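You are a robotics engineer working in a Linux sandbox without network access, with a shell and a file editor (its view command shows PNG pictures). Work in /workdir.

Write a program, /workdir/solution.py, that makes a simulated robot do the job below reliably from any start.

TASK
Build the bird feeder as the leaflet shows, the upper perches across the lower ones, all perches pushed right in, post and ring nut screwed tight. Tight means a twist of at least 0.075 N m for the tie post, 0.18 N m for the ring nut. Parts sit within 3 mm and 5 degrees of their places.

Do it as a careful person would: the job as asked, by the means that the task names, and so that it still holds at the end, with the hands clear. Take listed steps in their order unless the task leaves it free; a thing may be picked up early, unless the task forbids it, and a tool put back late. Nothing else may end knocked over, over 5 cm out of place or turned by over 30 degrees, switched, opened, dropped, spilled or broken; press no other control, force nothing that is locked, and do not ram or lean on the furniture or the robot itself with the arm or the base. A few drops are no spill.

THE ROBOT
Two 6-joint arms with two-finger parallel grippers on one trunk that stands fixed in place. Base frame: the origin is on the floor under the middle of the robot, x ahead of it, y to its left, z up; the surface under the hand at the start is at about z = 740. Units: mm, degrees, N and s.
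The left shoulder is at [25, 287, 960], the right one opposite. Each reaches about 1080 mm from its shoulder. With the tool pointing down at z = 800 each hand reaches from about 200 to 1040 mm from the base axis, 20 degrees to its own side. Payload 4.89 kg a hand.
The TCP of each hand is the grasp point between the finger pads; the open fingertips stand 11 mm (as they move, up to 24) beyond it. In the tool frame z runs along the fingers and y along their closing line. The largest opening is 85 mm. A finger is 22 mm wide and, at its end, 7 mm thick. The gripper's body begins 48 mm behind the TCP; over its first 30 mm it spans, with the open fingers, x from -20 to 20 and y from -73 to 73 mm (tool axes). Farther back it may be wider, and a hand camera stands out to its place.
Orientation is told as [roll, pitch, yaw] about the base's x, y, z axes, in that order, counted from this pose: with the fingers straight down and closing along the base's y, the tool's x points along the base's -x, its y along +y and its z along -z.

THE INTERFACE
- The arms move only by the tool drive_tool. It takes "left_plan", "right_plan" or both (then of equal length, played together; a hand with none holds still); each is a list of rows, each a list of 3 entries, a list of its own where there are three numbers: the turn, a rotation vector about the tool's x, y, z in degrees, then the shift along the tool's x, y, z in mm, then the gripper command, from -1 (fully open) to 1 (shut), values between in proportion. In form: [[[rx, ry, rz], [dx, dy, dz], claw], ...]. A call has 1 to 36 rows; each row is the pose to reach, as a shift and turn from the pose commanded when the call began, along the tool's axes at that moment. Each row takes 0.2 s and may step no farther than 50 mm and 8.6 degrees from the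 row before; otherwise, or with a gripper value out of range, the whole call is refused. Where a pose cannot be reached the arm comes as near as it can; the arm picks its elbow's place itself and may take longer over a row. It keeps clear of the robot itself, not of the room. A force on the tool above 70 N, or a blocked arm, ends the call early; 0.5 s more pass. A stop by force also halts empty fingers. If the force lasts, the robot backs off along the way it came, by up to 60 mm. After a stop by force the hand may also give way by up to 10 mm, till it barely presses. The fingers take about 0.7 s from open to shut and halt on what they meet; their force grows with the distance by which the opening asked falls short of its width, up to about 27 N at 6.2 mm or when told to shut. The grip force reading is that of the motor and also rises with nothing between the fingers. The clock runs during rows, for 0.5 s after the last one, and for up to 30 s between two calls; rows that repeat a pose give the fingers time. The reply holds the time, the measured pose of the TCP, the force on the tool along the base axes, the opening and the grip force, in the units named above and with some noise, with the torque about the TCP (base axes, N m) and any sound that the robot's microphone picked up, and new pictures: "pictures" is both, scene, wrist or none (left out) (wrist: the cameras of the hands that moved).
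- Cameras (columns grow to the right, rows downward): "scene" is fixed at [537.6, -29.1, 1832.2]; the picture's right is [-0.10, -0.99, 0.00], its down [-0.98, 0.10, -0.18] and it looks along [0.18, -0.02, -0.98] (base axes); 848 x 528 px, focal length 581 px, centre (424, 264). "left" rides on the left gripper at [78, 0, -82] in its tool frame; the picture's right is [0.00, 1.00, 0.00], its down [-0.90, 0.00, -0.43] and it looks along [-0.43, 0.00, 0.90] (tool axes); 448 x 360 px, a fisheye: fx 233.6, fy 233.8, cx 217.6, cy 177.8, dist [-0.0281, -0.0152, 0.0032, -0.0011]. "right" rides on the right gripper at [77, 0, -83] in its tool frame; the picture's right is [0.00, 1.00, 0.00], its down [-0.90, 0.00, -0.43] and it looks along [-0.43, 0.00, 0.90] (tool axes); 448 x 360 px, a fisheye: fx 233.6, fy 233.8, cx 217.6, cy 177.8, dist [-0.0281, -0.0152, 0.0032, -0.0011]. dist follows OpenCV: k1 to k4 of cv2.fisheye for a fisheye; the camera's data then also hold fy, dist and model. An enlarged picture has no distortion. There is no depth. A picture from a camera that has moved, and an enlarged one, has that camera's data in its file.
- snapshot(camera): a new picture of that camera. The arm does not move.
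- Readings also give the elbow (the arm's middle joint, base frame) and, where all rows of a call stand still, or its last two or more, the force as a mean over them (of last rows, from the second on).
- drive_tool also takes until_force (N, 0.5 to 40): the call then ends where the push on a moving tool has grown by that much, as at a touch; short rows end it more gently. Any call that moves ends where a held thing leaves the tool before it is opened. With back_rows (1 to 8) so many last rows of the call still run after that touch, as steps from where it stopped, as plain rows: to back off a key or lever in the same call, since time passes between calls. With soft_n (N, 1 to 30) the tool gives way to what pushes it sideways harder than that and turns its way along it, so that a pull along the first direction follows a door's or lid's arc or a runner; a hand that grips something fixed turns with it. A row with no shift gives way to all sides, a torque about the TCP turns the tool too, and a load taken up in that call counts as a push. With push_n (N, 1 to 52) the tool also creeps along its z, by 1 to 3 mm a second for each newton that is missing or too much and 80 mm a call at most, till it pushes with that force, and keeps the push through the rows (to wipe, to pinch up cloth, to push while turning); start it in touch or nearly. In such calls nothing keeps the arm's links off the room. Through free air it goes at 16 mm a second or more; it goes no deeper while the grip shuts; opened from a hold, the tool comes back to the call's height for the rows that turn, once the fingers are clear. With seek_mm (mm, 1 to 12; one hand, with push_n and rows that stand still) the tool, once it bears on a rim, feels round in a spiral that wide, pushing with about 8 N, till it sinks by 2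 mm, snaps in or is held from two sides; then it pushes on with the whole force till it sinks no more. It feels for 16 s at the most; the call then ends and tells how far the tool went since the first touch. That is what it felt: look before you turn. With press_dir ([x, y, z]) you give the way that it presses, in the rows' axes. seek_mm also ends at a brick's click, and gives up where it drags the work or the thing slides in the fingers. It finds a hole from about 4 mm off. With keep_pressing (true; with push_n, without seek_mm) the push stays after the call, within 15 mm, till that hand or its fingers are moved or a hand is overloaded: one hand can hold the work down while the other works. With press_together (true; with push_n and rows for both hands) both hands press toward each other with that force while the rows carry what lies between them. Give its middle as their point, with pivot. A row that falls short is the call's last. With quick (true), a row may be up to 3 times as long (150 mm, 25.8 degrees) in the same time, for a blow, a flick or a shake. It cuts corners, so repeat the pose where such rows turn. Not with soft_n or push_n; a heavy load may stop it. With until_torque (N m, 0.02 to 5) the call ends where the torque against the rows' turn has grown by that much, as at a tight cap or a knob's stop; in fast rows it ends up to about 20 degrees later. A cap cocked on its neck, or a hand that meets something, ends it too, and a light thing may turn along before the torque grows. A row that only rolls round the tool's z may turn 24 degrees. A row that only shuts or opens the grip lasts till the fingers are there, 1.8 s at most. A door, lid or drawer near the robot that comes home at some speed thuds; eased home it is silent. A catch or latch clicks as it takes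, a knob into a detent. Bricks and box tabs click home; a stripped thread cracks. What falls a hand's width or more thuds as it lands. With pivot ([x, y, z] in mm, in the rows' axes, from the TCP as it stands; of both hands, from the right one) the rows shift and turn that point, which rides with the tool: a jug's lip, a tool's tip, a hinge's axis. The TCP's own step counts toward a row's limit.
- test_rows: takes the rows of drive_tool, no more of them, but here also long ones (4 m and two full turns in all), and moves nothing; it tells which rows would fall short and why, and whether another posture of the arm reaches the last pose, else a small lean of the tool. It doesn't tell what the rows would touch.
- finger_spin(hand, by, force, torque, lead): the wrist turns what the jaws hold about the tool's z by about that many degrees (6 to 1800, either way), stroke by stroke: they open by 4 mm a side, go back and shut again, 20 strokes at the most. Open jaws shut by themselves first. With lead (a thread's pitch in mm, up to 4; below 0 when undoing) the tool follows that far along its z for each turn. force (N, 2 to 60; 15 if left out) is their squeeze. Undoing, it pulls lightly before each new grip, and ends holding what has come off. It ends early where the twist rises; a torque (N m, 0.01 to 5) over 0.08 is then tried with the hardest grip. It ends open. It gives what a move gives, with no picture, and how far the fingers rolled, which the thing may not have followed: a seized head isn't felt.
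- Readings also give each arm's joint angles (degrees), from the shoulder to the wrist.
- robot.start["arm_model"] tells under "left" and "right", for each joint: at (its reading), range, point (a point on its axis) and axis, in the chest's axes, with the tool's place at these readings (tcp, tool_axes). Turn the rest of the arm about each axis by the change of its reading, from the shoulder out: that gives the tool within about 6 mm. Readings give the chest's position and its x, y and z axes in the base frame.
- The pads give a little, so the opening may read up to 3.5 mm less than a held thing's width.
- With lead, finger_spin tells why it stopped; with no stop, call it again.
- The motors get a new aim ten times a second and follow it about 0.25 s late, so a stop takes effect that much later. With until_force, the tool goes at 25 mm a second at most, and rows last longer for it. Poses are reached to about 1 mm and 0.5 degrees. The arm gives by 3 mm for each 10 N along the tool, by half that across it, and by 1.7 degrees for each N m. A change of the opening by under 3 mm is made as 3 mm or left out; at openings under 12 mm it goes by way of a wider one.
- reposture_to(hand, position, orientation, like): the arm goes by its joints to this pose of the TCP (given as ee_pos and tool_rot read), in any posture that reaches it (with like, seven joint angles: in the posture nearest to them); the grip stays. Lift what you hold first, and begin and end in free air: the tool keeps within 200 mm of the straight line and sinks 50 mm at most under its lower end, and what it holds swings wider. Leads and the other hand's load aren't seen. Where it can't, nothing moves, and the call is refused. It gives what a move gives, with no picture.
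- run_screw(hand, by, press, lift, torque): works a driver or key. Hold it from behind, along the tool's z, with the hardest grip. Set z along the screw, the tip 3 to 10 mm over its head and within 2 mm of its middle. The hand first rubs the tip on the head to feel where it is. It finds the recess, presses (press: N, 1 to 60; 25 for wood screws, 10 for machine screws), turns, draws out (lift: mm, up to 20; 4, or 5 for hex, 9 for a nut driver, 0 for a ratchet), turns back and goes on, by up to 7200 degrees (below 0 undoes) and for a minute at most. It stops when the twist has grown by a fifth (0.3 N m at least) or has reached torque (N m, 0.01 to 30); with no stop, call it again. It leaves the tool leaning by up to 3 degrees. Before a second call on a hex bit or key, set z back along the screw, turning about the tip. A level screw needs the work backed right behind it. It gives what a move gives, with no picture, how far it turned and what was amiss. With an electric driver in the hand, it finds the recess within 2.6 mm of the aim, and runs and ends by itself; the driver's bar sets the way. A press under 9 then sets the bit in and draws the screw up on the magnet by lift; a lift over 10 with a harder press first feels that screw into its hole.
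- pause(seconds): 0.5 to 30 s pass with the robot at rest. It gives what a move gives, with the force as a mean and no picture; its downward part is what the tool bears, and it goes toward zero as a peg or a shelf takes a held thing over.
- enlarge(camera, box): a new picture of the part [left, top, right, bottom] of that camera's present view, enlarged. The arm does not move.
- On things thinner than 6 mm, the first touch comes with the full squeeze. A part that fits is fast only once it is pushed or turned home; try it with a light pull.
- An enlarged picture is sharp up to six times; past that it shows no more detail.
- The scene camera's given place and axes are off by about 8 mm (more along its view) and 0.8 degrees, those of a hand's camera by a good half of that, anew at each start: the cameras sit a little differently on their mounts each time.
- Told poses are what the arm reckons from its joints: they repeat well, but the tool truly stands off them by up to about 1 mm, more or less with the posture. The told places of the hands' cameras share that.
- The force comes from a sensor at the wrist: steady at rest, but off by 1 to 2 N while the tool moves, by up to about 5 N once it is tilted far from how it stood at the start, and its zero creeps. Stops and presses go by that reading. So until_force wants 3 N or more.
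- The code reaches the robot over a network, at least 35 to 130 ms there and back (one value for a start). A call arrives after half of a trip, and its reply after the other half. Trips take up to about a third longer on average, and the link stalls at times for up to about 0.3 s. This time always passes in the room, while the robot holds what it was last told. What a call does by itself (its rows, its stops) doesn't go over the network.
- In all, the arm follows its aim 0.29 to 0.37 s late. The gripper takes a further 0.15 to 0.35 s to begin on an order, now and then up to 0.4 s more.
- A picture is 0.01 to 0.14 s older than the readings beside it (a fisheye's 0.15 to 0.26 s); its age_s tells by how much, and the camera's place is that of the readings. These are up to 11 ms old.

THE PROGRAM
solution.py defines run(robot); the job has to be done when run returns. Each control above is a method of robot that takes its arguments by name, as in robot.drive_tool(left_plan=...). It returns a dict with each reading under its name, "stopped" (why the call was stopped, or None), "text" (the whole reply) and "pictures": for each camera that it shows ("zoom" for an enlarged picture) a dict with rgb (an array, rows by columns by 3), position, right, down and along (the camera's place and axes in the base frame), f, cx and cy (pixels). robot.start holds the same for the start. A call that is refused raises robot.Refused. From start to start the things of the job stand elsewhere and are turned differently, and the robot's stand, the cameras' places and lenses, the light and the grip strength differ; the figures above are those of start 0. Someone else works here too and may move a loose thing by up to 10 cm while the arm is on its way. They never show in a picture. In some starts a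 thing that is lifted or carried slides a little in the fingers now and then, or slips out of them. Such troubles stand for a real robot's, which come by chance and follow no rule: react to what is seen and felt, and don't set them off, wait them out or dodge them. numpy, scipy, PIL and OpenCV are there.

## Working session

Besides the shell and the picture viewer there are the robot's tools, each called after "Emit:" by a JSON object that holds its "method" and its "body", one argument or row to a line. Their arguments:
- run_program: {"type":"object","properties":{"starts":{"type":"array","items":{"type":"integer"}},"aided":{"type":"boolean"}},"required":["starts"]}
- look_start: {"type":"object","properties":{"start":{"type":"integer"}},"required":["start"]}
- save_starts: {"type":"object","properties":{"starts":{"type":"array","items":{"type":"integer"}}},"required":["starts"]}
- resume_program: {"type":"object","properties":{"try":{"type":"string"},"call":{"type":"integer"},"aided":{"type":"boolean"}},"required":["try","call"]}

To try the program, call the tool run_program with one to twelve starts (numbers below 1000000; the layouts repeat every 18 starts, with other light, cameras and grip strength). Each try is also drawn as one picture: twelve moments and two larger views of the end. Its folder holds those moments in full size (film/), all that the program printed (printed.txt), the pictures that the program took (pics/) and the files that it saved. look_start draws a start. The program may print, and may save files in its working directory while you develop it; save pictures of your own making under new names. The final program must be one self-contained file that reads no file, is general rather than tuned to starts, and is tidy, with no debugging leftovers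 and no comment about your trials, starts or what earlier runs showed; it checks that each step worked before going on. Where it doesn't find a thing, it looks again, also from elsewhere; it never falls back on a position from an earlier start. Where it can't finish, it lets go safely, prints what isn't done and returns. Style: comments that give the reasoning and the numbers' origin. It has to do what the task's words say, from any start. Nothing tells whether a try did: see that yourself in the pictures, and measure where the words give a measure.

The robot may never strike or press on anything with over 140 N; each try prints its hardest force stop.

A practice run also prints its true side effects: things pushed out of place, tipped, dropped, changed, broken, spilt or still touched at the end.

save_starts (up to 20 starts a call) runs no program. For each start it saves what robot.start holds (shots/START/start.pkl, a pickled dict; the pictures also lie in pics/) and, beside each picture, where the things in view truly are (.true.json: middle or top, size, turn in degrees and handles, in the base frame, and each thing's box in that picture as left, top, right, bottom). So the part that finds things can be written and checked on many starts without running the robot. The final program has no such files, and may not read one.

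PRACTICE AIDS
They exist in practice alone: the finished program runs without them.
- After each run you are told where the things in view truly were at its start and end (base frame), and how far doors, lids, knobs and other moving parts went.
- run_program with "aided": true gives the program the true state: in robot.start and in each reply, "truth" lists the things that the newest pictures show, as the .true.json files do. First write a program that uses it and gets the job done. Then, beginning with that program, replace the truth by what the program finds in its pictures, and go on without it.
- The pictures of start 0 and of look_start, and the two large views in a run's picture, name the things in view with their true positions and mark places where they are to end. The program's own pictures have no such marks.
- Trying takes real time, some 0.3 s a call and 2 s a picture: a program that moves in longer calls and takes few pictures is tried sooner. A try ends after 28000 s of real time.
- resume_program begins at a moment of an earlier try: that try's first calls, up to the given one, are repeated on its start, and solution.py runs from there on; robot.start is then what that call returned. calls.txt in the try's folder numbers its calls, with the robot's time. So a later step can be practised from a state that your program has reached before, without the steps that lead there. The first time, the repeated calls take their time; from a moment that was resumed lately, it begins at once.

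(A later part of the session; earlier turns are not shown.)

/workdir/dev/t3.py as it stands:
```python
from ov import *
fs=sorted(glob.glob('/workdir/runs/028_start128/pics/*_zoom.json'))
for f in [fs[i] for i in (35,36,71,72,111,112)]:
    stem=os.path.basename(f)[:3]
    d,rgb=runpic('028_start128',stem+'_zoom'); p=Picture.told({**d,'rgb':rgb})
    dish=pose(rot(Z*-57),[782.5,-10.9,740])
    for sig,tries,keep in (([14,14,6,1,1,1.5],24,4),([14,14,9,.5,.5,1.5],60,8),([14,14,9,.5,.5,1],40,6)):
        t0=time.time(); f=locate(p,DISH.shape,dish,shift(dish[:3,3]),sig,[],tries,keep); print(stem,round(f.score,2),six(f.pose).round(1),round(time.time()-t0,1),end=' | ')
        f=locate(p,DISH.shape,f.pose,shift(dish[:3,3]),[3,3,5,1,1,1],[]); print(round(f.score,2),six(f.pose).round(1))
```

```bash
cd /workdir; cat src/d_arm.py; cat dev/harness.py dev/x_inject.py
```

```text
# ---------------------------------------------------------------------- arms
# Link lengths are those of robot.start["arm_model"]; the right arm is the left one's mirror image.
# The program works out the joints itself, so that it knows where the wrist and forearm go.

LEFT, RIGHT = 1, -1
DOWN = np.diag([-1.0, 1, -1])
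PAN = np.array([60, 420, 960.0])
STRAIGHT = np.array([[-1.0, 0, 0], [0, 0, -1], [0, -1, 0]])  # the tool's axes with all joints at zero
# The joints' ranges less a margin; that also keeps the elbow and the wrist off their singular postures.
LOWEST, HIGHEST = np.array([[-120, -85, 14, -55, 22, -166], [120, 105, 155, 262, 158, 166]])
BALL = 56  # radius of the balls that enclose the arm's links
WIDEST = 85


def swivel(axis, degrees):
    a, K = np.radians(degrees)[..., None, None], np.cross(np.eye(3), axis)
    return np.eye(3) + np.sin(a) * K + (1 - np.cos(a)) * (K @ K)


def mirror(side, poses):
    flip = np.array([1, side, 1, 1])
    return poses * flip * flip[:, None]


def joints_for(side, tools):
    """Joint angles, elbow up, for any array of tool poses; NaN where the arm does not reach."""
    tools = mirror(side, tools)
    x, y, z = np.moveaxis(tools[..., :3, 3] - 242 * tools[..., :3, 2] - PAN, -1, 0)
    with np.errstate(invalid="ignore"):
        out = np.sqrt(x * x + y * y - 134 ** 2)
        pan = -np.arctan2(y, x) - np.arctan2(134, out)
        R = swivel(Z, np.degrees(pan)) @ tools[..., :3, :3] @ STRAIGHT
        pitch = np.arctan2(R[..., 0, 1], R[..., 2, 1])
        u, v = out - 100 * np.cos(pitch), z + 100 * np.sin(pitch)
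        elbow = np.arccos((u * u + v * v - 425 ** 2 - 392 ** 2) / (2 * 425 * 392))
        lift = np.arctan2(u, v) - np.arctan2(392 * np.sin(elbow), 425 + 392 * np.cos(elbow))
        q = np.degrees(np.stack([pan, lift, elbow, (lift + elbow - pitch + 1.3) % (2 * np.pi) - 1.3,
                                 np.arccos(R[..., 1, 1]), np.arctan2(R[..., 1, 0], -R[..., 1, 2])], -1))
    return np.where(((q > LOWEST) & (q < HIGHEST)).all(-1, keepdims=True), q, np.nan)


def forward(side, q):
    """The tool's pose and the centres of the arm's balls, for any array of joint angles."""
    pan, lift, elbow, pitch, yaw, roll = np.moveaxis(q, -1, 0)
    plane = swivel(Z, -pan)
    upper, fore, link = (plane @ swivel(Y, a) for a in (lift, lift + elbow, lift + elbow - pitch))
    R = link @ swivel(X, yaw) @ swivel(Y, roll) @ STRAIGHT
    aside = 134 * plane[..., 1]
    legs = [(425 * upper[..., 2], 5), (aside, 2), (392 * fore[..., 2], 6), (-aside, 2), (100 * link[..., 0], 2), (50 * R[..., 2], 1)]
    balls = (PAN - aside)[..., None, :] + np.cumsum(np.stack([leg / n for leg, n in legs for _ in range(n)], -2), -2)
    tools = np.zeros(pan.shape + (4, 4))
    tools[..., :3, :3], tools[..., :3, 3], tools[..., 3, 3] = R, balls[..., -1, :] + 192 * R[..., 2], 1
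    return mirror(side, tools), balls * [1, side, 1]


def fingertip(gap):
    """How far the fingertips stand beyond the TCP: 11 mm when open, 24 mm when nearly shut."""
    return 24 - 13 * (max(gap / 2 - 4.6, 0) / 37.9) ** 2.1


def hand_boxes(narrow, wide):
    """(low, high) corners, in tool axes and on the +y side, of the hand as it moves between two openings."""
    inner, outer, near, far = narrow / 2, wide / 2, fingertip(wide), fingertip(narrow)
    return np.array([[(-11, inner, near - 37.5), (11, outer + 7.5, far)],  # pad
                     [(-8, inner + 7, near - 37.5), (8, outer + 15, far - 12)],  # back of the finger
                     [(-19.5, inner + 1.5, near - 60), (19.5, outer + 31, far - 38.5)],  # knuckle
                     [(-20, -75, -85), (20, 61 + .28 * outer, -48)],  # palm and linkage
                     [(-38, -38, -142), (38, 38, -78)],  # body
                     [(-59, -20, -126), (-37, 20, -78)],  # block at its back
                     [(37, -21, -125), (111, 21, -69)]])  # camera


@lru_cache(None)
def hand_shape(gap):
    return Shape(mirrored([block(*box.T) for box in hand_boxes(gap, gap)[:6]], 1), step=8)


def eased(steps):
    """Shares of a way that is so many full steps long, with shorter steps at both ends."""
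    n = int(steps) + 3 if steps > 2 else int(steps) + 1
    weights = np.minimum(np.minimum(np.arange(n), np.arange(n)[::-1]) + 1, 3)
    return np.cumsum(weights) / weights.sum()


class Arm:
    """One arm with its hand and camera.

    load: the thing it holds. taken, hold: that thing's pose in tool axes, as it was gripped and as it was last seen.
    goal: where it is to go, in the dish's axes.
    width: the opening that the jaws shut to. aimed: where the tool would stand if nothing pushed on it.
    """

    def __init__(self, robot, side):
        self.robot, self.side, self.name = robot, side, "left" if side == LEFT else "right"
        self.read(robot.start)
        self.asked = self.width = self.gap
        self.load = self.taken = self.hold = self.goal = None
        self.lens = {key: value for key, value in robot.start["pictures"][self.name].items() if key != "rgb"}
        self.camera = inv(self.tool) @ Picture.told(robot.start["pictures"][self.name]).camera
        self.mount = np.eye(4)  # from the camera's told place to its true one, in tool axes

    def read(self, reply):
        position, angles, joints, self.force, self.torque = (np.array(reply[f"{self.name}_{key}"]) for key in (
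            "ee_pos", "tool_rot", "joint angles", "contact_force", "wrist_torque"))
        self.gap = float(reply[f"{self.name}_finger_gap"])
        self.tool = self.aimed = pose(Rotation.from_euler("xyz", angles, degrees=True).as_matrix() @ DOWN, position)
        self.joints = np.delete(joints, 2)  # the third reading is a joint that this arm does not have
        return reply

    def drive(self, poses, **options):
        """Goes through the poses; returns the last reply."""
        while True:
            # In free air the rows are reckoned from the measured pose, so that errors do not add up.
            rows = [six(inv(self.aimed if self.is_pressing else self.tool) @ T) for T in poses[:36]]
            # Past half a turn a rotation vector flips, so a new call begins before that.
            rows = list(itertools.takewhile(lambda row: norm(row[3:]) < 170, rows))
            claw = float(np.clip(1 - 2 * self.asked / WIDEST, -1, 1))
            plan = [[row[3:].tolist(), row[:3].tolist(), claw] for row in rows]
            reply = self.read(self.robot.drive_tool(**{self.name + "_plan": plan}, **options))
            reached, poses = poses[len(rows) - 1], poses[len(rows):]
            if not reply["stopped"] and "push_n" not in options:
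                self.aimed = reached
            if self.load:
                self.load.pose = self.tool @ self.hold
                if self.is_empty:
                    raise Trouble(f"the {self.load.kind.name} slipped out of the {self.name} hand")
            if reply["stopped"] or not poses or not self.is_at(reached, 6):
                return reply

    @property
    def hand(self):
        """The hand as something that hides things from a camera."""
        return hand_shape(round(self.gap)), self.tool

    @property
    def is_empty(self):
        return self.gap < self.width - 5

    @property
    def is_pressing(self):
        """The arm gives by 1.5 to 3 mm for each 10 N, so that a push shows as a lag behind its aim."""
        return 1.5 < norm((self.aimed - self.tool)[:3, 3]) < 25 and norm(self.force) > 5

    @property
    def grasp(self):
        """The present hold on the load, in the form that grasps_of gives."""
        return inv(self.hold)[None], np.array([self.width]), np.zeros(1)

    def is_at(self, target, mm):
        off = six(inv(self.tool) @ target)
        return norm(off[:3]) < mm and norm(off[3:]) < 1.4

    def line(self, target, step):
        """Poses along the straight way to a target; rows may be 50 mm and 8.6 degrees long, and these stay under that."""
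        way = six(inv(self.tool) @ target)
        return [self.tool @ motion(way * share) for share in eased(max(norm(way[:3]) / step, norm(way[3:]) / 7))]

    def follow(self, poses):
        """Moves through free air. The last pose is repeated so that the arm is at rest when it is read."""
        reply = self.drive(poses + poses[-1:])
        if reply["stopped"] or not self.is_at(poses[-1], 8):
            raise Trouble(f"the {self.name} arm was stopped on its way ({reply['stopped'] or 'fell short'})")

    def move(self, target, step=25):
        self.follow(self.line(target, step))

    def feel(self, target, force, step):
        """Moves until the push has grown by force; returns the mm that are left of the way."""
        way = unit(target[:3, 3] - self.tool[:3, 3])
        self.drive(self.line(target, step), until_force=force)
        return float((target[:3, 3] - self.tool[:3, 3]) @ way)

    def grip(self, gap):
        if self.is_pressing:
            # The push is eased off first, or the hand would lunge as it lets go.
            self.drive([self.tool] * 2)
        self.asked, self.aimed = gap, self.tool
        self.drive([self.tool])

    def open_to(self, gap):
        if self.asked == 0 or abs(gap - self.gap) > 2:
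            self.grip(gap)

    def seek(self, way, width, force):
        """Pushes along a way and feels round for a hole."""
        self.drive([self.tool] * 2, push_n=force, seek_mm=width, press_dir=(way @ self.tool[:3, :3]).tolist())

    def tighten(self, torque):
        """Spins what the jaws hold down a thread of 1 mm pitch; tells whether the twist rose well above torque."""
        stalls = 0
        for _ in range(7):  # a call makes about three turns, and the threads take about six
            # A good third more leaves room for the sensor's error.
            stop = self.read(self.robot.finger_spin(hand=self.name, by=1800, force=20, torque=1.2 * torque + .022, lead=1))["stopped"]
            stalls += bool(stop)
            if "torque asked for" in (stop or ""):
                return True
            if stalls == 3:
                # A weak grip slips before that, and the reply tells at what twist.
                return any(float(twist) > 1.1 * torque for twist in re.findall(r"about ([\d.]+) N m", stop))
        return False

    def picture(self, point, radius):
        """An enlarged picture of what is within radius of a point."""
        x, y, z = apply(inv(self.tool @ self.mount @ self.camera), point)
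        off_axis = np.arctan2(np.hypot(x, y), z)
        bent = off_axis * (1 + np.dot(self.lens["dist"], off_axis ** np.array([2, 4, 6, 8])))
        middle = np.array([self.lens["cx"], self.lens["cy"]]) + self.lens["f"] * bent * unit(np.array([x, y]))
        # A box of under 75 px would be enlarged more than six times, which shows no more.
        half = np.clip(self.lens["f"] * np.arctan(radius / norm([x, y, z])), 38, 150)
        middle = np.clip(middle, half, np.array([448, 360]) - half)
        box = np.r_[middle - half, middle + half].astype(int).tolist()
        told = Picture.told(self.robot.enlarge(camera=self.name, box=box)["pictures"]["zoom"])
        return told.seen_from(about(self.tool, self.mount) @ told.camera)

    def overview(self):
        """A picture of all the table that lies before the fingers, from tiles of 22 degrees that overlap a little."""
        self.open_to(WIDEST)
        eye = (self.tool @ self.camera)[:3, 3]
        tiles = [self.picture(eye + rot(-Y * pitch) @ rot(X * aside) @ Z * -500, 100) for pitch in (2, 20, 38) for aside in range(-38, 39, 19)]
        return Picture.stitched(tiles).less(*self.hand)


# ======================================================== development harness
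import pickle as _pk, time as _tm, os as _os, traceback as _tb, glob as _gl, json as _js
np.set_printoptions(precision=1, suppress=True, linewidth=200)
_LOG = open('log.txt', 'w', buffering=1)
def _log(*a): _print(*a, file=_LOG)
_KINDS = {k.name + str(k.count): k for k in KINDS + [DISH, LEAFLET, HOLDER, FOOT, CRADLE]}
_KINDS['holder1'] = HOLDER
class _Proxy:
    def __init__(s, r): s._r = r; s.n = 0; s.start = r.start; s.Refused = r.Refused; s.truth = None; s.t = 0
    def __getattr__(s, name):
        f = getattr(s._r, name)
        def g(**kw):
            s.n += 1
            r = f(**kw)
            if r.get('truth'):
                s.truth = r['truth']; C = [t['centre'] for t in s.truth if t['name'] == 'port collar']
                for t in s.truth:
                    for c in C:
                        d = np.array(t['centre']) - c
                        if t['name'] == 'perch' and abs(d[2] + 15) < 5 and 50.5 < norm(d[:2]) < 62: _log(f'  #{s.n} PERCH OUT {d}')
            s.t = r.get('time_s', s.t)
            if name not in ('enlarge', 'snapshot'):
                sd = 'left' if 'left_plan' in kw or kw.get('hand') == 'left' else 'right'
                rows = kw.get(sd + '_plan')
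                o = {k: v for k, v in kw.items() if not k.endswith('_plan')}
                extra = [l.split('; the commanded')[0] for l in r['text'].split('\n') if l.strip() and not l.startswith(('left_', 'right_', 'chest', 'time', 'truth')) and 'joints allow' not in l]
                _log(f"  #{s.n} {s.t:.0f}s {sd[0]} {len(rows) if rows else name} {o or ''} p{np.array(r[sd+'_ee_pos'])} r{np.array(r[sd+'_tool_rot']).round()} F{np.array(r[sd+'_contact_force'])} g{r[sd+'_finger_gap']}", *extra)
            return r
        return g
def _flat(o, memo):
    """classes of the solution cannot be pickled by name here, so they are stored as tagged dicts"""
    if isinstance(o, _Proxy): return ('@robot',)
    if isinstance(o, Picture):
        f = _os.path.abspath(f'past{o.eye[1]:.0f}.pkl')
        if not _os.path.exists(f): _pk.dump((cv2.imencode('.png', o.rgb)[1], o.camera, o.f, o.centre), open(f, 'wb'))
        return ('@pic', f)
    if isinstance(o, Kind): return ('@kind', o.name + str(o.count))
    if type(o).__name__ in ('Job', 'Arm', 'Thing', 'Table'):
        if id(o) in memo: return ('@ref', id(o))
        memo[id(o)] = 1
        return ('@obj', id(o), type(o).__name__, {k: _flat(v, memo) for k, v in o.__dict__.items()})
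    if isinstance(o, dict) and any(isinstance(k, Kind) for k in o): return ('@dict', [_flat(v, memo) for v in o.items()])
    if isinstance(o, (list, tuple)): return ('@seq', type(o).__name__, [_flat(v, memo) for v in o])
    return ('@val', o)
def _unflat(o, memo):
    if o[0] == '@robot': return _ROBOT
    if o[0] == '@pic':
        d = _pk.load(open(o[1], 'rb')); return Picture(cv2.imdecode(d[0], 1), *d[1:])
    if o[0] == '@kind': return _KINDS[o[1]]
    if o[0] == '@ref': return memo[o[1]]
    if o[0] == '@obj':
        x = memo[o[1]] = object.__new__(globals()[o[2]])
        for k, v in o[3].items(): setattr(x, k, _unflat(v, memo))
        return x
    if o[0] == '@dict': return dict(_unflat(v, memo) for v in o[1])
    if o[0] == '@seq': return {'list': list, 'tuple': tuple}[o[1]](_unflat(v, memo) for v in o[2])
    return o[1]
def _draw(p, items, name):
    im = ((p.rgb[:, :, ::-1] / 255.) ** .6 * 255).astype(np.uint8); sc = min(2, 900 / p.size.max())
    im = cv2.resize(im, None, fx=sc, fy=sc, interpolation=cv2.INTER_CUBIC)
    for sh, T, bl in items:
        for x, y in p.lines(sh, T, bl)[1]:
            cv2.circle(im, (int(((x + .5) * sc - .5) * 16), int(((y + .5) * sc - .5) * 16)), 10, (0, 0, 255), -1, cv2.LINE_AA, 4)
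    _os.makedirs('fits', exist_ok=True); cv2.imwrite(f'fits/{name}.jpg', im)
_locate, _depth = locate, [0]
_NAMES = {id(k.shape): k.name for k in KINDS + [DISH, FOOT]}
def locate(picture, shape, expected, frame, sigma, blockers=(), tries=24, keep=4):
    t0 = _tm.time(); fit = _locate(picture, shape, expected, frame, sigma, blockers, tries, keep)
    if not _depth[0]:
        nm = _NAMES.get(id(shape), 'feeder'); c = apply(fit.pose, shape.middle); tr = ''
        if _ROBOT.truth:
            e = min((c - t['centre'] for t in _ROBOT.truth), key=norm); tr = f'vs truth {e}' if norm(e) < 15 else ''
        _log(f"  #{_ROBOT.n} fit {nm} {fit.score:.2f} n{fit.count} at {c} moved {six(inv(frame) @ fit.pose @ inv(expected) @ frame)} {tr} {_tm.time()-t0:.1f}s")
        if picture.size.max() <= 448:
            _draw(picture, [(shape, fit.pose, blockers)], f'{_ROBOT.n:04d}_{nm.replace(" ", "")}')
            if KEEP:
                _pk.dump(dict(rgb=picture.rgb, camera=picture.camera, f=picture.f, centre=picture.centre, pose=fit.pose, expected=expected, frame=frame, sigma=sigma,
                          blockers=[(_NAMES.get(id(s)) or round(float(np.abs(s.solids[0][:, 1]).min() * 2)), T) for s, T in blockers]), open(f'fits/{_ROBOT.n:04d}_{nm.replace(" ", "")}.pkl', 'wb'))
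    return fit
_recognise = recognise
def recognise(picture, kind, ups, spot, known):
    _depth[0] += 1
    try: fit = _recognise(picture, kind, ups, spot, known)
    finally: _depth[0] -= 1
    if fit and fit.merit > .3: _log(f"  recognised {kind.name} {fit.merit:.2f} at {apply(fit.pose, kind.shape.middle)} up {fit.pose[2,:3]}")
    return fit
_choose = choose
def choose(side, grasps, sites, limit=np.inf):
    t0 = _tm.time(); p = _choose(side, grasps, sites, limit)
    _log(f"  plan {'LR'[side<0]}", p and f"{p[0]:.1f} " + ' '.join(f"z{T[:3,2]} x{T[:3,0]}" for T in p[2]), f"{_tm.time()-t0:.1f}s")
    return p
_route = route
def route(*a):
    t0 = _tm.time(); r = _route(*a)
    if _tm.time() - t0 > 2: _log(f'  route {len(r)} rows {_tm.time()-t0:.1f}s')
    return r
def run(robot):
    global _ROBOT
    _ROBOT = _Proxy(robot); first = 0
    if RESUME:
        first, _ROBOT.n, flat = _pk.load(open(f'/workdir/runs/{RESUME[0]}/ck{RESUME[1]}.pkl', 'rb'))
        job = _unflat(flat, {})
        if 'scene' not in robot.start.get('pictures', {}): _ROBOT.start = {**robot.start, 'pictures': {'scene': {'rgb': np.zeros((528, 848, 3))}}}
    else:
        job = Job(_ROBOT)
    t0 = _tm.time(); globals().get("PRE", lambda job: None)(job)
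    # checkpoints of older versions
    for t in job.things: t.__dict__.setdefault('measured', False)
    for k, v in dict(mistaken=[], lost={}, shunned=[], last_looks=0, minded=False).items(): job.__dict__.setdefault(k, v)
    for a in job.arms: a.__dict__.setdefault("aimed", a.tool); a.__dict__.setdefault("goal", None)
    while True:
        left = job.steps_left(); k = 19 - len(left)
        _pk.dump((k, _ROBOT.n, _flat(job, {})), open(f'ck{k}.pkl', 'wb'))
        _log(f'=== {k} {left[0][0] if left else "end"} call {_ROBOT.n} sim {_ROBOT.t:.0f}s real {_tm.time()-t0:.0f}s')
        if not left or k >= (LAST or 99):
            EXTRA(job)
            if not left: job.finish()
            break
        try:
            if not job.work(ROUNDS): print('GAVE UP', k, left[0][0]); job.finish(); break
        except Exception:
            _log(_tb.format_exc()); print('FAILED', k, left[0][0], _tb.format_exc()[-400:]); break
    _log('mounts', [six(a.mount).round(2).tolist() for a in job.arms])
_print = print
def print(*a, **k):
    _print(*a, **k)
    if not k: _log('!!!', *a)
    import sys
    if sys.exc_info()[0] not in (None, Trouble): _log('BUG', _tb.format_exc()); _print('BUG', _tb.format_exc()[-300:])
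# test aid: lets go of the load in mid-air now and then, and makes it look like a slip
_follow = Arm.follow
_INJ = dict(rng=np.random.default_rng(int(_os.getcwd().split('start')[-1])), seen=set(), job=None)
_ODDS = {'post': .35, 'collar': .15, 'port': .1, 'perch': .25, 'tube': .45, 'roof': .3, 'washer': .3, 'ring nut': .3}
def PRE(job): _INJ['job'] = job
def _slipping(self, poses):
    job, rng = _INJ['job'], _INJ['rng']
    key = job.steps_left() and job.steps_left()[0][0]
    if self.load and self.goal is not None and key not in _INJ['seen'] and len(poses) > 6:
        _INJ['seen'].add(key)
        if rng.random() < _ODDS[self.load.kind.name]:
            k = int(rng.integers(1, min(len(poses) - 3, 28))); rows = [six(inv(self.tool) @ T) for T in poses[:k + 4]]
            rows = list(itertools.takewhile(lambda row: norm(row[3:]) < 170, rows)); g = float(np.clip(1 - 2 * (self.gap + 10) / 85, -1, 1))
            self.read(_ROBOT.drive_tool(**{self.name + '_plan': [[r[3:].tolist(), r[:3].tolist(), 1. if i < k else g] for i, r in enumerate(rows)]}))
            print('INJECTED', key, 'at', (self.tool @ self.hold)[:3, 3].round(), 'front', job.table.front)
            _ROBOT.pause(seconds=1); self.drive([self.tool]); _log('   still held')
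    return _follow(self, poses)
Arm.follow = _slipping
```

```bash
cd /workdir; cat build.py lg dev/ck.py dev/ov.py dev/lab.py dev/ed.py; cat /tmp/t3.py 2>/dev/null | head -60; ls dev; df -h . | tail -1
```

```text
"""build.py            -> final solution.py
   build.py dev [RUN STEP] [last=N] [keep] [noretry] [extra=file] -> with the harness"""
import sys,glob,pickle
a=sys.argv[1:]
src='\n\n'.join(open(f).read().rstrip('\n')+'\n' for f in sorted(glob.glob('/workdir/src/[a-z]_*.py')))
if a and a[0]=='dev':
    opt=dict(x.split('=') for x in a if '=' in x); pos=[x for x in a[1:] if '=' not in x and x not in('keep','noretry')]
    res=(pos[0],int(pos[1])) if pos else None
    src+=f"\nRESUME={res!r}\nLAST={opt.get('last')}\nKEEP={'keep' in a}\nROUNDS={opt.get('rounds',14)}\ndef EXTRA(job): pass\n"+open('/workdir/dev/harness.py').read()
    if 'extra' in opt: src+='\n'+open(opt['extra']).read()
    if res: print('resume',res[0],'call',pickle.load(open(f'/workdir/runs/{res[0]}/ck{res[1]}.pkl','rb'))[1])
compile(src,'s','exec'); open('/workdir/solution.py','w').write(src)
#!/bin/bash
# lg RUN FROMSTEP [TOSTEP] : compact log
d=$(ls -d /workdir/runs/$1* | head -1)
awk -v a=$2 -v b=${3:-99} '/^=== /{on=($2>=a && $2<=b)} on' $d/log.txt | sed -E 's/; the commanded pose is now the measured one//g; s/stopped in row [0-9]+ \((left|right) hand\)/STOP/; s/ +/ /g; s/\[ /[/g; s/ [0-9.]+s$//' | cut -c1-${W:-200}
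"""load a checkpoint offline"""
from lab import *
import lab
_KINDS = {k.name + str(k.count): k for k in KINDS + [DISH, LEAFLET, HOLDER, FOOT, CRADLE]}; _KINDS["holder1"]=HOLDER
def _unflat(o, memo):
    if o[0] == '@robot': return None
    if o[0] == '@pic':
        d = pickle.load(open(o[1], 'rb')); return Picture(cv2.imdecode(d[0], 1), *d[1:])
    if o[0] == '@kind': return _KINDS[o[1]]
    if o[0] == '@ref': return memo[o[1]]
    if o[0] == '@obj':
        x = memo[o[1]] = object.__new__(getattr(lab,o[2]))
        for k, v in o[3].items(): setattr(x, k, _unflat(v, memo))
        return x
    if o[0] == '@dict': return dict(_unflat(v, memo) for v in o[1])
    if o[0] == '@seq': return {'list': list, 'tuple': tuple}[o[1]](_unflat(v, memo) for v in o[2])
    return o[1]
def load(run,k):
    j=_unflat(pickle.load(open(f'/workdir/runs/{run}/ck{k}.pkl','rb'))[2],{}); j.__dict__.setdefault('past',k>0); return j
"""stitched overviews of any run: groups of 15 zoom pictures from one place"""
from lab import *
def overviews(run):
    fs=sorted(glob.glob(f'/workdir/runs/{run}/pics/*_zoom.json'),key=lambda f:int(os.path.basename(f).split('_')[0])); out=[]; grp=[]
    for f in fs:
        d=json.load(open(f))
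        if grp and norm(np.array(d['position'])-grp[0][0]['position'])>1: grp=[]
        grp.append((d,f))
        if len(grp)==15:
            out.append(grp); grp=[]
    return out
def stitch(grp):
    tiles=[Picture.told({**d,'rgb':cv2.imread(f[:-4]+'png')[:,:,::-1].copy()}) for d,f in grp]
    p=Picture.stitched(tiles); R=rot(-Y*8)@DOWN
    tool=pose(R,p.eye-R@np.array([77.5,0,-82.5]))
    return p.less(hand_shape(85),tool)
if __name__=='__main__':
    ims=[]
    for s in sys.argv[1:]:
        G=overviews(s); print(s,len(G))
        for g in G[2:4]:
            p=stitch(g); c=p.coarse; im=draw(c,[],1,.8); m=im.copy(); m[c.colours['wood']]=(0,0,255); m[c.colours['grey']]=(255,0,0); m[c.colours['white']&~c.colours['grey']]=(255,255,255)
            ims+=[im,m]
    mont(ims,4,'/workdir/pics/m.png',500)
"""offline helpers on top of the real sources"""
import sys,pickle,inspect,glob,json,time,os
sys.path.insert(0,'/workdir/dev')
from mont import mont
for _f in sorted(glob.glob('/workdir/src/[a-y]_*.py')): exec(compile(open(_f).read(),_f,'exec'))
np.set_printoptions(precision=2,suppress=True,linewidth=200)
def draw(p,items,scale=2,g=.6):
    im=((p.rgb[:,:,::-1]/255.)**g*255).astype(np.uint8)
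    im=cv2.resize(im,None,fx=scale,fy=scale,interpolation=cv2.INTER_CUBIC if scale>1 else cv2.INTER_AREA)
    for k,(sh,T,*bl) in enumerate(items):
        for x,y in p.lines(sh,T,*bl)[1]:
            cv2.circle(im,(int(((x+.5)*scale-.5)*16),int(((y+.5)*scale-.5)*16)),12,[(0,0,255),(255,0,255),(255,255,0)][k%3],-1,cv2.LINE_AA,4)
    return im
def lines5(p,shape,T,blockers=()):
    eye=apply(inv(T),p.eye); P,xy,ac,l=p.lines(shape,T,blockers)
    allp=apply(T,shape.points+shape.radii[:,None]*unit(np.cross(shape.directions,shape.points-eye)))
    return P,xy,ac,l,cKDTree(allp).query(P)[1]
def defaults(fn): return {k:float(v.default) for k,v in inspect.signature(fn).parameters.items()}
def shapefit(fn,par,free,pics,Ts,iters=(4,3,3,2,2,2),view_sigma=(.5,.5,.5,.3,.3,.3),blockers=None):
    par=dict(par); T0=[T.copy() for T in Ts]; Ts=list(Ts); n=len(free); m=len(pics); p0=np.array([par[k] for k in free])
    for r in iters:
        sh=fn(**par); D=[]
        for k in free:
            s2=fn(**{**par,k:par[k]+.004})
            f=lambda s:np.c_[s.points,s.radii,np.abs(s.directions)]
            dist,j=cKDTree(f(s2)).query(f(sh))
            D.append(np.where(dist[:,None]<.02,np.c_[s2.points[j]-sh.points,s2.radii[j]-sh.radii]/.004,0))
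        D=np.array(D).reshape(n,len(sh.points),4); Js=[];O=[];S=[]
        for v,(p,T) in enumerate(zip(pics,Ts)):
            P,xy,ac,l,idx=lines5(p,sh,T,blockers[v] if blockers else ()); o,s,_=p.edges_near(xy,ac,r)
            J=np.zeros((len(o),n+6*m)); J[:,n+6*v:n+6*v+6]=np.c_[l,np.radians(np.cross(P-T[:3,3],l))]
            side=unit(np.cross(sh.directions[idx]@T[:3,:3].T,P-p.eye))
            J[:,:n]=np.einsum('knj,nj->nk',D[:,idx,:3],l@T[:3,:3])+D[:,idx,3].T*(side*l).sum(1)[:,None]
            Js.append(J);O.append(o);S.append(s)
        J=np.vstack(Js);o=np.concatenate(O);s=np.concatenate(S)
        pr=np.r_[np.full(n,1.),np.tile(1/np.array(view_sigma)**2,m)]
        cur=np.r_[np.array([par[k] for k in free])-p0,np.concatenate([np.r_[T[:3,3]-A[:3,3],six(T@inv(A))[3:]] for T,A in zip(Ts,T0)])]
        d=np.zeros(J.shape[1])
        for it in range(5):
            w=s**2/(1+((o-J@d)/(r*.3))**2)**2
            H=J.T@(J*w[:,None])+np.diag(pr)
            # a common pose offset is free
            C=np.kron(np.ones((m,m))/m,np.diag(1/np.array(view_sigma)**2))*.995
            H[n:,n:]-=C; g=pr*cur; g[n:]-=C@cur[n:]
            d=np.linalg.solve(H,J.T@(w*o)-g)
        for i,k in enumerate(free): par[k]+=d[i]
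        Ts=[about(shift(T[:3,3]),motion(d[n+6*v:n+6*v+6]))@T for v,T in enumerate(Ts)]
    sd=np.sqrt(np.diag(np.linalg.inv(H)))
    print(' '.join(f'{k}={par[k]:.2f}({sd[i]:.2f})' for i,k in enumerate(free)),'score',np.mean(s*np.exp(-o**2)))
    return par,Ts
M0={'left':motion(np.array([-2.65,7.33,3.43,-0.43,-0.38,-0.15])),'right':motion(np.array([-0.41,1.68,-3.71,0.03,-0.16,-0.18]))}
def logpics(run,ids):
    L=pickle.load(open(f'/workdir/runs/{run}/log.pkl','rb')); out=[]
    for i in ids:
        p=Picture.told(L[i]['pic']); out.append(p.seen_from(p.camera@M0[L[i]['cam']]))
    return out
def truth(n): 
    T={}
    for c in ['scene','left','right']:
        for t in json.load(open(f'/workdir/shots/{n}/pics/000_{c}.true.json'))['things']: T.setdefault((t['name'],tuple(t['centre'])),t)
    return list(T.values())
def scene(n): return Picture.told(pickle.load(open(f'/workdir/data/scene{n}.pkl','rb'))['mosaic'])
def runpic(run,stem):
    d=json.load(open(f'/workdir/runs/{run}/pics/{stem}.json')); rgb=cv2.imread(f'/workdir/runs/{run}/pics/{stem}.png')[:,:,::-1].copy()
    return d,rgb
def runmosaic(run,k=0):
    st=sorted(f[:-5] for f in os.listdir(f'/workdir/runs/{run}/pics') if f.endswith('zoom.json'))
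    sc=[s for s in st if json.load(open(f'/workdir/runs/{run}/pics/{s}.json'))['position'][2]>1300][16*k:16*k+16]
    t=[runpic(run,s) for s in sc]
    return Picture.told({**t[0][0],'rgb':np.vstack([np.hstack([x[1] for x in t[4*j:4*j+4]]) for j in range(4)])})
KN={k.name:k for k in KINDS}
def loadfit(f):
    d=pickle.load(open(f,'rb')); d['p']=Picture(d['rgb'],d['camera'],d['f'],d['centre'])
    d['bl']=[(KN[s].shape if isinstance(s,str) else hand_shape(s) if s>7 else CRADLE.shape,T) for s,T in d['blockers']]
    return d
def _p(f): return '/workdir/'+f if '/' in f else f'/workdir/src/{f}.py'
def sub(f,a,b,n=1):
    f=_p(f); s=open(f).read(); assert s.count(a)>=1,(f,a); open(f,'w').write(s.replace(a,b) if n==0 else s.replace(a,b,n))
def between(f,a,b,new):
    f=_p(f); s=open(f).read(); i=s.index(a); j=s.index(b,i); open(f,'w').write(s[:i]+new+s[j:])
from ck import *
from ck import _unflat
D=pickle.load(open('/workdir/runs/040_start165/drops.pkl','rb'))
def pic(d): return Picture(cv2.imdecode(d['rgb'],1),d['camera'],d['f'],d['centre'])
NM={'seed dish':'dish','port collar':'collar','feeding port':'port','perch':'perch','seed tube':'tube','feeder roof':'roof','rain washer':'washer','tie post':'post','ring nut':'ring nut'}
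past=[pic(d) for d in D[0]['pics']]
for e in D[1:]:
  for mode in ('since','plain'):
    j=_unflat(e['job'],{}); n0=list(j.things); ps=[pic(d) for d in e['pics']]; t0=time.time()
    j.seek([p.since(q) for p,q in zip(ps,past)] if mode=='since' else ps,KINDS)
    out=[]
    for t in j.things:
        if t not in n0: out.append(f"{t.kind.name}:{min([norm(t.middle-x['centre']) for x in e['truth'] if NM.get(x['name'])==t.kind.name],default=-1):.0f}")
    print(mode,out,'missing',{k.name:k.count-len(j.loose(k)) for k in KINDS if k.count>len(j.loose(k))},f'{time.time()-t0:.0f}s',flush=True)
M0L.pkl
base0.py
bias.py
bias2.py
bright.py
cache_ov.py
ck.py
collect_over.py
core0.py
dbg1.py
dbg2.py
dry.py
e1.py
e2.py
e3.py
e4.py
e5.py
ed.py
first.py
fl.py
gr.py
h1.py
harness.py
l1.py
lab.py
m1.txt
m2.txt
mock.py
mont.py
nutfit.py
o1.py
o10.py
o11.py
o12.py
o13.py
o2.py
o3.py
o4.py
o5.py
o6.py
o7.py
o8.py
o9.py
off.py
ov.py
pf.py
pv.py
pv2.py
r1.txt
r2.txt
ranges.py
relay.py
rk.py
shapes0.py
show.py
showlog.py
src_021
src_027
src_029
src_030
src_037
src_038
src_041
src_scene
t1.py
t2.py
t3.py
t4.py
t5.py
t64.py
tb.py
x1.py
x2.py
x_drop.py
x_inject.py
x_perch.py
x_pull.py
/dev/vda        252G   11G   71G  13% /
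```

```bash
cd /workdir; cat runs/041_start174/printed.txt | head -40; echo; cat runs/041_start173/printed.txt | head -40; grep -n "^===" runs/041_start174/log.txt runs/041_start173/log.txt
```

```text
INJECTED perch 1 at [662. -22. 781.] front 576.0
perch 1: the perch slipped out of the right hand
INJECTED port 4 at [804. 342. 841.] front 576.0
port 4: the port slipped out of the left hand
perch 3: a perch is not where it was
perch 3: a perch is not where it was
perch 4: a perch is not where it was
perch 4: a perch is not where it was
perch 4: a perch is not where it was
perch 4: no perch can be taken
perch 4: a perch is not where it was
perch 4: a perch is not where it was
perch 4: a finger met something on its way in
perch 4: no perch can be taken
perch 4: no perch can be taken
perch 4: a perch is not where it was
GAVE UP 13 perch 4

INJECTED post at [723. -80. 861.] front 628.0
post: the post slipped out of the right hand
post: a finger met something on its way in
post: a post is not where it was
post: no post can be taken
post: the jaws shut to 0 mm on a part of 13 mm
post: no post can be taken
post: a post is not where it was
post: no post can be taken
post: a post is not where it was
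post: a post is not where it was
post: a post is not where it was
GAVE UP 2 post
runs/041_start174/log.txt:1:=== 0 first look call 0 sim 0s real 0s
runs/041_start174/log.txt:49:=== 1 dish call 88 sim 82s real 131s
runs/041_start174/log.txt:65:=== 2 post call 101 sim 130s real 174s
runs/041_start174/log.txt:126:=== 3 collar 1 call 142 sim 334s real 500s
runs/041_start174/log.txt:164:=== 4 port 1 call 165 sim 380s real 564s
runs/041_start174/log.txt:211:=== 5 port 2 call 195 sim 447s real 651s
runs/041_start174/log.txt:259:=== 6 perch 1 call 227 sim 522s real 738s
runs/041_start174/log.txt:360:=== 7 perch 2 call 310 sim 662s real 962s
runs/041_start174/log.txt:417:=== 8 tube 1 call 349 sim 756s real 1106s
runs/041_start174/log.txt:455:=== 9 collar 2 call 372 sim 804s real 1163s
runs/041_start174/log.txt:493:=== 10 port 3 call 396 sim 854s real 1231s
runs/041_start174/log.txt:538:=== 11 port 4 call 426 sim 919s real 1331s
runs/041_start174/log.txt:687:=== 12 perch 3 call 542 sim 1181s real 1704s
runs/041_start174/log.txt:808:=== 13 perch 4 call 667 sim 1366s real 2089s
runs/041_start173/log.txt:1:=== 0 first look call 0 sim 0s real 0s
runs/041_start173/log.txt:49:=== 1 dish call 88 sim 78s real 126s
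runs/041_start173/log.txt:65:=== 2 post call 101 sim 128s real 172s
```

```bash
cd /workdir; W=190 ./lg 041_start174 6 6 | grep -v "^ #[0-9]* [0-9]*s" | head -40; echo ......; W=190 ./lg 041_start174 11 13 | grep -E "recogn|fit perch|!!!|===" | head -90
```

```text
=== 6 perch 1 call 227 sim 522s real
 plan L 3.6 z[-0. -0.7 -0.7] x[0. 0.7 -0.7]
 plan L 3.6 z[-0. -0.7 -0.7] x[0. 0.7 -0.7]
 #230 fit dish 0.57 n640 at [659.1 65.1 753.7] moved [0.2 0.3 -0.1 0. 0. 0.1] vs truth [-0.9 2.1 -0.3]
 plan L 3.7 z[-0. -0.7 -0.7] x[0. 0.7 -0.7]
 plan R 7.1 z[-0. 0.3 -1. ] x[0. -1. -0.3] z[0. 0.3 -1. ] x[-0. -1. -0.3]
 plan R None
 plan R 6.7 z[-0. 0.3 -1. ] x[0. -1. -0.3] z[0. 0.3 -1. ] x[-0. -1. -0.3]
 plan R None
 plan R 6.7 z[-0. 0.3 -1. ] x[0. -1. -0.3] z[0. 0.3 -1. ] x[-0. -1. -0.3]
 #235 fit perch 0.58 n158 at [753.1 -119.6 762.4] moved [-0.2 -1.4 2.3 -0.9 -0. -0.2] vs truth [-0.9 -0.6 0.4]
 #235 fit perch 0.59 n158 at [753.1 -119.1 761.9] moved [-0. -0. 0. -0. -0. 0.] vs truth [-0.9 -0.1 -0.1]
 plan R 6.6 z[0. 0.3 -1. ] x[-0. -1. -0.3] z[0. 0.3 -1. ] x[-0. -1. -0.3]
 plan R 1.5 z[-0. 0.3 -1. ] x[-0. -1. -0.3]
!!! INJECTED perch 1 at [662. -22. 781.] front 576.0
!!! perch 1: the perch slipped out of the right hand
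 #284 fit feeder 0.46 n862 at [657.1 65.5 864.3] moved [-2.3 0. -0.3 -0.1 0. -0.1] vs truth [-2.9 2.5 -8.7]
 #284 fit feeder 0.37 n776 at [658.2 63.7 865.1] moved [-1.1 -1.4 0.5 0. 0. -0.1] vs truth [-1.8 0.7 -7.9]
 #284 fit roof 0.47 n616 at [917.2 -206.3 767.3] moved [-0.4 -0.2 0.1 0.2 -0.1 0.1] vs truth [-1.8 -0.3 0.3]
 #284 fit collar 0.43 n788 at [857.8 320.9 780.1] moved [-0.1 0.5 -0.4 -0.1 -0.1 0. ] vs truth [-2.2 1.9 -0.9]
 #284 fit port 0.64 n480 at [704.4 392. 762.9] moved [-0.4 0.7 0.9 0.2 0.3 0.2] vs truth [-1.6 2. -0.1]
 #284 fit port 0.61 n468 at [828.9 407.1 763. ] moved [-0.1 0. 0.9 -0.1 -0.2 0.1] vs truth [-2.1 1.1 0. ]
 #284 fit ring nut 0.09 n191 at [636.5 -220.1 754.9] moved [-0. -0. -2.9 0.3 -0.2 -0.5]
 #284 fit ring nut 0.09 n192 at [636.4 -220.3 754.9] moved [-3. -0.4 -0.1 -0. 0.2 -0.1]
 #284 fit perch 0.55 n160 at [795.2 -118.2 759.3] moved [-0.6 -0.3 0.1 0. -0. -0. ] vs truth [-0.8 -0.2 -2.7]
 #284 fit perch 0.56 n158 at [710.3 -118.3 759.6] moved [-0.7 -0.2 -0.4 -0.2 -0. 0.7] vs truth [-1.7 0.7 -2.4]
 #284 fit perch 0.53 n158 at [668.3 -118.7 761.1] moved [-0.3 -0.4 0.4 0.2 0. 0.1] vs truth [-1.7 0.3 -0.9]
 #284 fit washer 0.49 n156 at [809.1 -190.1 751.1] moved [1.2 0.3 0.4 -0.3 0.2 -0. ] vs truth [-0.9 -0.1 -1.9]
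 #284 fit tube 0.66 n488 at [774.7 343.5 769. ] moved [-0.4 0.3 -0.1 -0. 0. 0. ] vs truth [-2.3 1.5 -0. ]
 #284 fit tube 0.61 n409 at [729.4 250.9 768.9] moved [-0.2 0.4 -0.5 0. -0. -0. ] vs truth [-2.6 1.9 -0.1]
 recognised ring nut 0.41 at [603.4 -215.3 761.9] up [-0.1 0. 1. ]
 recognised perch 0.32 at [741.4 -26. 757.5] up [0. 0. 1.]
 recognised perch 0.32 at [737.3 -8.9 765.3] up [0.1 0.3 1. ]
 recognised perch 0.36 at [740.9 -12.3 757.5] up [0.1 0.2 1. ]
 plan L 3.6 z[-0. -0.7 -0.7] x[0. 0.7 -0.7]
 plan L 3.6 z[-0. -0.7 -0.7] x[0. 0.7 -0.7]
 #288 fit dish 0.55 n644 at [658.3 64.9 753.8] moved [1.4 -0.2 -0.2 0. 0.1 0.1] vs truth [-1.7 1.9 -0.2]
 plan L 3.7 z[-0. -0.7 -0.7] x[0. 0.7 -0.7]
 plan R 7.0 z[-0. 0.3 -1. ] x[0. -1. -0.3] z[0. 0.3 -1. ] x[-0. -1. -0.3]
 plan R None
......
=== 11 port 4 call 426 sim 919s real
 recognised port 0.60 at [704.8 391.6 763.2] up [-0. -0. 1.]
 recognised port 0.68 at [704.6 391.3 762.8] up [-0. 0. 1.]
 recognised port 0.72 at [681.8 466.8 763.2] up [-0. -0. 1.]
!!! INJECTED port 4 at [804. 342. 841.] front 576.0
!!! port 4: the port slipped out of the left hand
 #505 fit perch 0.60 n158 at [710.4 -118.3 759.7] moved [0.1 0. 0. 0.1 0. 0. ] vs truth [-1.6 0.7 -2.3]
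 #505 fit perch 0.34 n163 at [743.2 -23.5 752.8] moved [2.4 -11.1 -4.7 0.7 -1. 3.4] vs truth [-2.8 -2.5 6.8]
 recognised port 0.43 at [894.5 545.9 755.3] up [0. -1. 0.]
 recognised port 0.43 at [894.5 545.9 755.3] up [0. -1. 0.]
 recognised port 0.43 at [894.5 545.9 755.3] up [0. -1. 0.]
 recognised perch 0.34 at [741.6 -25.7 757. ] up [0. -0. 1.]
 recognised port 0.61 at [895.7 543.3 755.6] up [-0.2 1. -0.1]
 recognised port 0.56 at [894.9 546.7 755.1] up [0. -1. 0.]
 recognised port 0.70 at [894.1 545.8 755.1] up [0. -1. 0.]
 recognised port 0.70 at [683.1 469.1 763.1] up [-0. -0. 1.]
=== 12 perch 3 call 542 sim 1181s real
 #551 fit perch 0.18 n157 at [738.1 -24.6 754.2] moved [-3.6 1.1 -2.9 0.4 -0.7 -0.6] vs truth [-7.9 -3.6 8.2]
!!! perch 3: a perch is not where it was
 #591 fit perch 0.59 n158 at [710.4 -118.5 759.3] moved [0. -0.2 -0.3 -0.2 -0. 0. ] vs truth [-1.6 0.5 -2.7]
 recognised perch 0.33 at [741.4 -26.4 757.7] up [0. 0. 1.]
 recognised perch 0.31 at [742.2 -25.2 755.2] up [0. 0.2 1. ]
 #601 fit perch 0.23 n157 at [737.3 -24.9 754.9] moved [-4.2 1.5 -2.8 0.1 -0.2 -0.5] vs truth [-8.7 -3.9 8.9]
!!! perch 3: a perch is not where it was
 #641 fit perch 0.64 n142 at [709.8 -118.6 760.3] moved [-0.6 -0.2 1. 0.3 0. -0.1] vs truth [-2.2 0.4 -1.7]
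 recognised perch 0.52 at [742. -15.8 756.2] up [0. 0. 1.]
 recognised perch 0.40 at [727.8 -21.6 759.5] up [-0.1 -0.2 1. ]
 recognised perch 0.50 at [742. -15.8 756.4] up [0. -0. 1.]
 recognised perch 0.39 at [683.2 238.6 756.1] up [-0. -0. 1.]
 recognised perch 0.37 at [696.4 238. 755.7] up [0. -0. 1.]
 recognised perch 0.31 at [727.2 112.1 761.2] up [0. -0. 1.]
 recognised perch 0.38 at [743.3 -23.3 756.5] up [0. -0. 1.]
 #651 fit perch 0.59 n158 at [710.7 -119.6 762.1] moved [0.9 -1. 1.8 -1.7 -0. -0. ] vs truth [-1.3 -0.6 0.1]
 #651 fit perch 0.59 n158 at [710.7 -119.4 761.9] moved [-0. 0. -0. -0.1 -0. 0. ] vs truth [-1.3 -0.4 -0.1]
 #657 fit perch 0.34 n125 at [657.5 -13.3 863.9] moved [-0. 0.1 -0.1 0. -0.1 0.1] vs truth [-0.5 -0.3 -0.1]
 #657 fit perch 0.34 n126 at [657.5 -14. 864.4] moved [0.4 0.1 -0.8 -0.1 0.3 0.2] vs truth [-0.5 -1. 0.4]
 #667 fit perch 0.46 n105 at [657.6 17.6 862.9] moved [-0.6 0.5 0.4 -1. 0.1 -1.1] vs truth [-1.4 -0.4 -0.1]
 #667 fit perch 0.43 n105 at [657.6 18. 862.6] moved [-0.6 0.9 0.1 -0.1 0.1 -1. ] vs truth [-1.4 0. -0.4]
 #667 fit perch 0.52 n105 at [657.6 16.7 863.9] moved [-0.6 -0.4 1.4 -2.4 0.1 -1.2] vs truth [-1.4 -1.3 0.9]
=== 13 perch 4 call 667 sim 1366s real
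 #691 fit perch 0.17 n171 at [685.2 241.5 755.9] moved [1.9 2.9 -0.2 -0.2 -1.4 -3. ]
!!! perch 4: a perch is not where it was
 recognised ring nut 0.42 at [603.1 -215.6 760.2] up [-0. 0. 1.]
 recognised ring nut 0.33 at [602. -202. 756.2] up [0.4 0.5 -0.7]
 recognised ring nut 0.35 at [602.1 -202. 756.2] up [0.4 0.5 -0.7]
 recognised perch 0.32 at [739.1 -12.5 758.8] up [0. -0. 1.]
 recognised perch 0.31 at [691.6 241.1 759.2] up [0.2 0.2 1. ]
 #739 fit perch 0.22 n155 at [693. 241.4 758.1] moved [1.4 0.2 -1.1 -0.4 1. 1.6]
!!! perch 4: a perch is not where it was
 recognised perch 0.55 at [742.2 -15.6 756.2] up [0. -0. 1.]
 recognised perch 0.48 at [742.2 -15.6 756.2] up [0. -0. 1.]
 recognised perch 0.52 at [742.2 -15.6 756.3] up [0. -0. 1.]
 recognised perch 0.40 at [696.2 238.1 756.5] up [-0. -0. 1.]
 recognised perch 0.50 at [742.2 -15.6 756.3] up [0. -0. 1.]
 recognised perch 0.35 at [734.6 198.9 758.4] up [-0.1 0. 1. ]
 recognised perch 0.35 at [734.7 205.8 758.5] up [0. -0. 1.]
 recognised perch 0.35 at [767.6 229.8 758.3] up [-0.3 -0.1 1. ]
 #788 fit perch 0.25 n159 at [729.6 201.2 757.7] moved [-5. 2.3 -0.8 0.5 0.2 1.9]
!!! perch 4: a perch is not where it was
 recognised ring nut 0.42 at [603. -215.1 760.7] up [-0. 0. 1.]
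 recognised perch 0.32 at [741.9 -25.2 756.3] up [0. -0.2 1. ]
 recognised perch 0.31 at [739.6 -12.8 758.1] up [0. -0. 1.]
 recognised perch 0.33 at [691.8 241.3 759.8] up [0.2 0.2 1. ]
 recognised perch 0.50 at [733.6 106.2 762.7] up [0. 0. 1.]
 #837 fit perch 0.28 n140 at [723.7 98.8 762.5] moved [-9.9 -7.4 -0.1 1.7 -0. 1.1]
 #837 fit perch 0.29 n136 at [723.8 97.8 761.9] moved [0. -0.7 0. 0. 0. -0.6]
 #847 fit perch 0.37 n159 at [734.8 98.9 754.5] moved [11. 1.1 -7.4 -2.5 -0. 1. ]
 #847 fit perch 0.34 n159 at [735. 98.3 754.9] moved [-0. -0.8 -0. -0. -0. -0.9]
!!! perch 4: no perch can be taken
 recognised perch 0.37 at [741.9 -12.6 758. ] up [0.1 0.3 1. ]
 recognised perch 0.46 at [742. -13.3 756.7] up [0. -0. 1.]
 recognised perch 0.43 at [741.1 -12.2 759.4] up [0.1 0.2 1. ]
 recognised perch 0.36 at [696.3 -317.6 758.9] up [0. -0. 1.]
 #893 fit perch 0.26 n147 at [695.5 -319.9 758.7] moved [-0.8 -2.3 -0.2 0. -0.5 -0.6]
 #893 fit perch 0.25 n145 at [694.9 -319.9 761.9] moved [-0.8 -0.1 -0. -0. 0. 0.1]
 #893 fit perch 0.26 n145 at [695.7 -319.8 754.9] moved [0.6 0.1 0. 0. 0. 0.1]
 #895 fit perch 0.23 n170 at [689.8 -320. 751.7] moved [-5.9 -0.2 -3.2 -0. 1.6 0. ]
!!! perch 4: a perch is not where it was
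 recognised ring nut 0.42 at [603.1 -215.1 760.8] up [-0. 0. 1.]
 recognised ring nut 0.31 at [701. 13.8 750. ] up [0.9 -0.3 -0.2]
 recognised perch 0.31 at [737.2 -9.2 765.3] up [0.1 0.3 1. ]
 recognised perch 0.35 at [739.1 -12.3 759.1] up [0.1 0.2 1. ]
 #945 fit perch 0.13 n158 at [739.3 -24.2 759.4] moved [2.1 -15.1 -5.8 -1. 2.8 2.1]
!!! perch 4: a perch is not where it was
 recognised ring nut 0.40 at [603.5 -213.8 761.4] up [-0.1 -0.1 1. ]
 recognised ring nut 0.33 at [607.9 -206.5 755. ] up [1. -0.2 0. ]
 recognised ring nut 0.33 at [712.1 -13.2 757.1] up [0.2 0.9 -0.4]
 recognised ring nut 0.31 at [600.7 -208.7 763.6] up [0.1 -0. 1. ]
 recognised ring nut 0.33 at [712.4 -14. 755. ] up [0.9 -0.1 -0.4]
 recognised perch 0.45 at [739.8 -14.9 758.3] up [0. -0. 1.]
```

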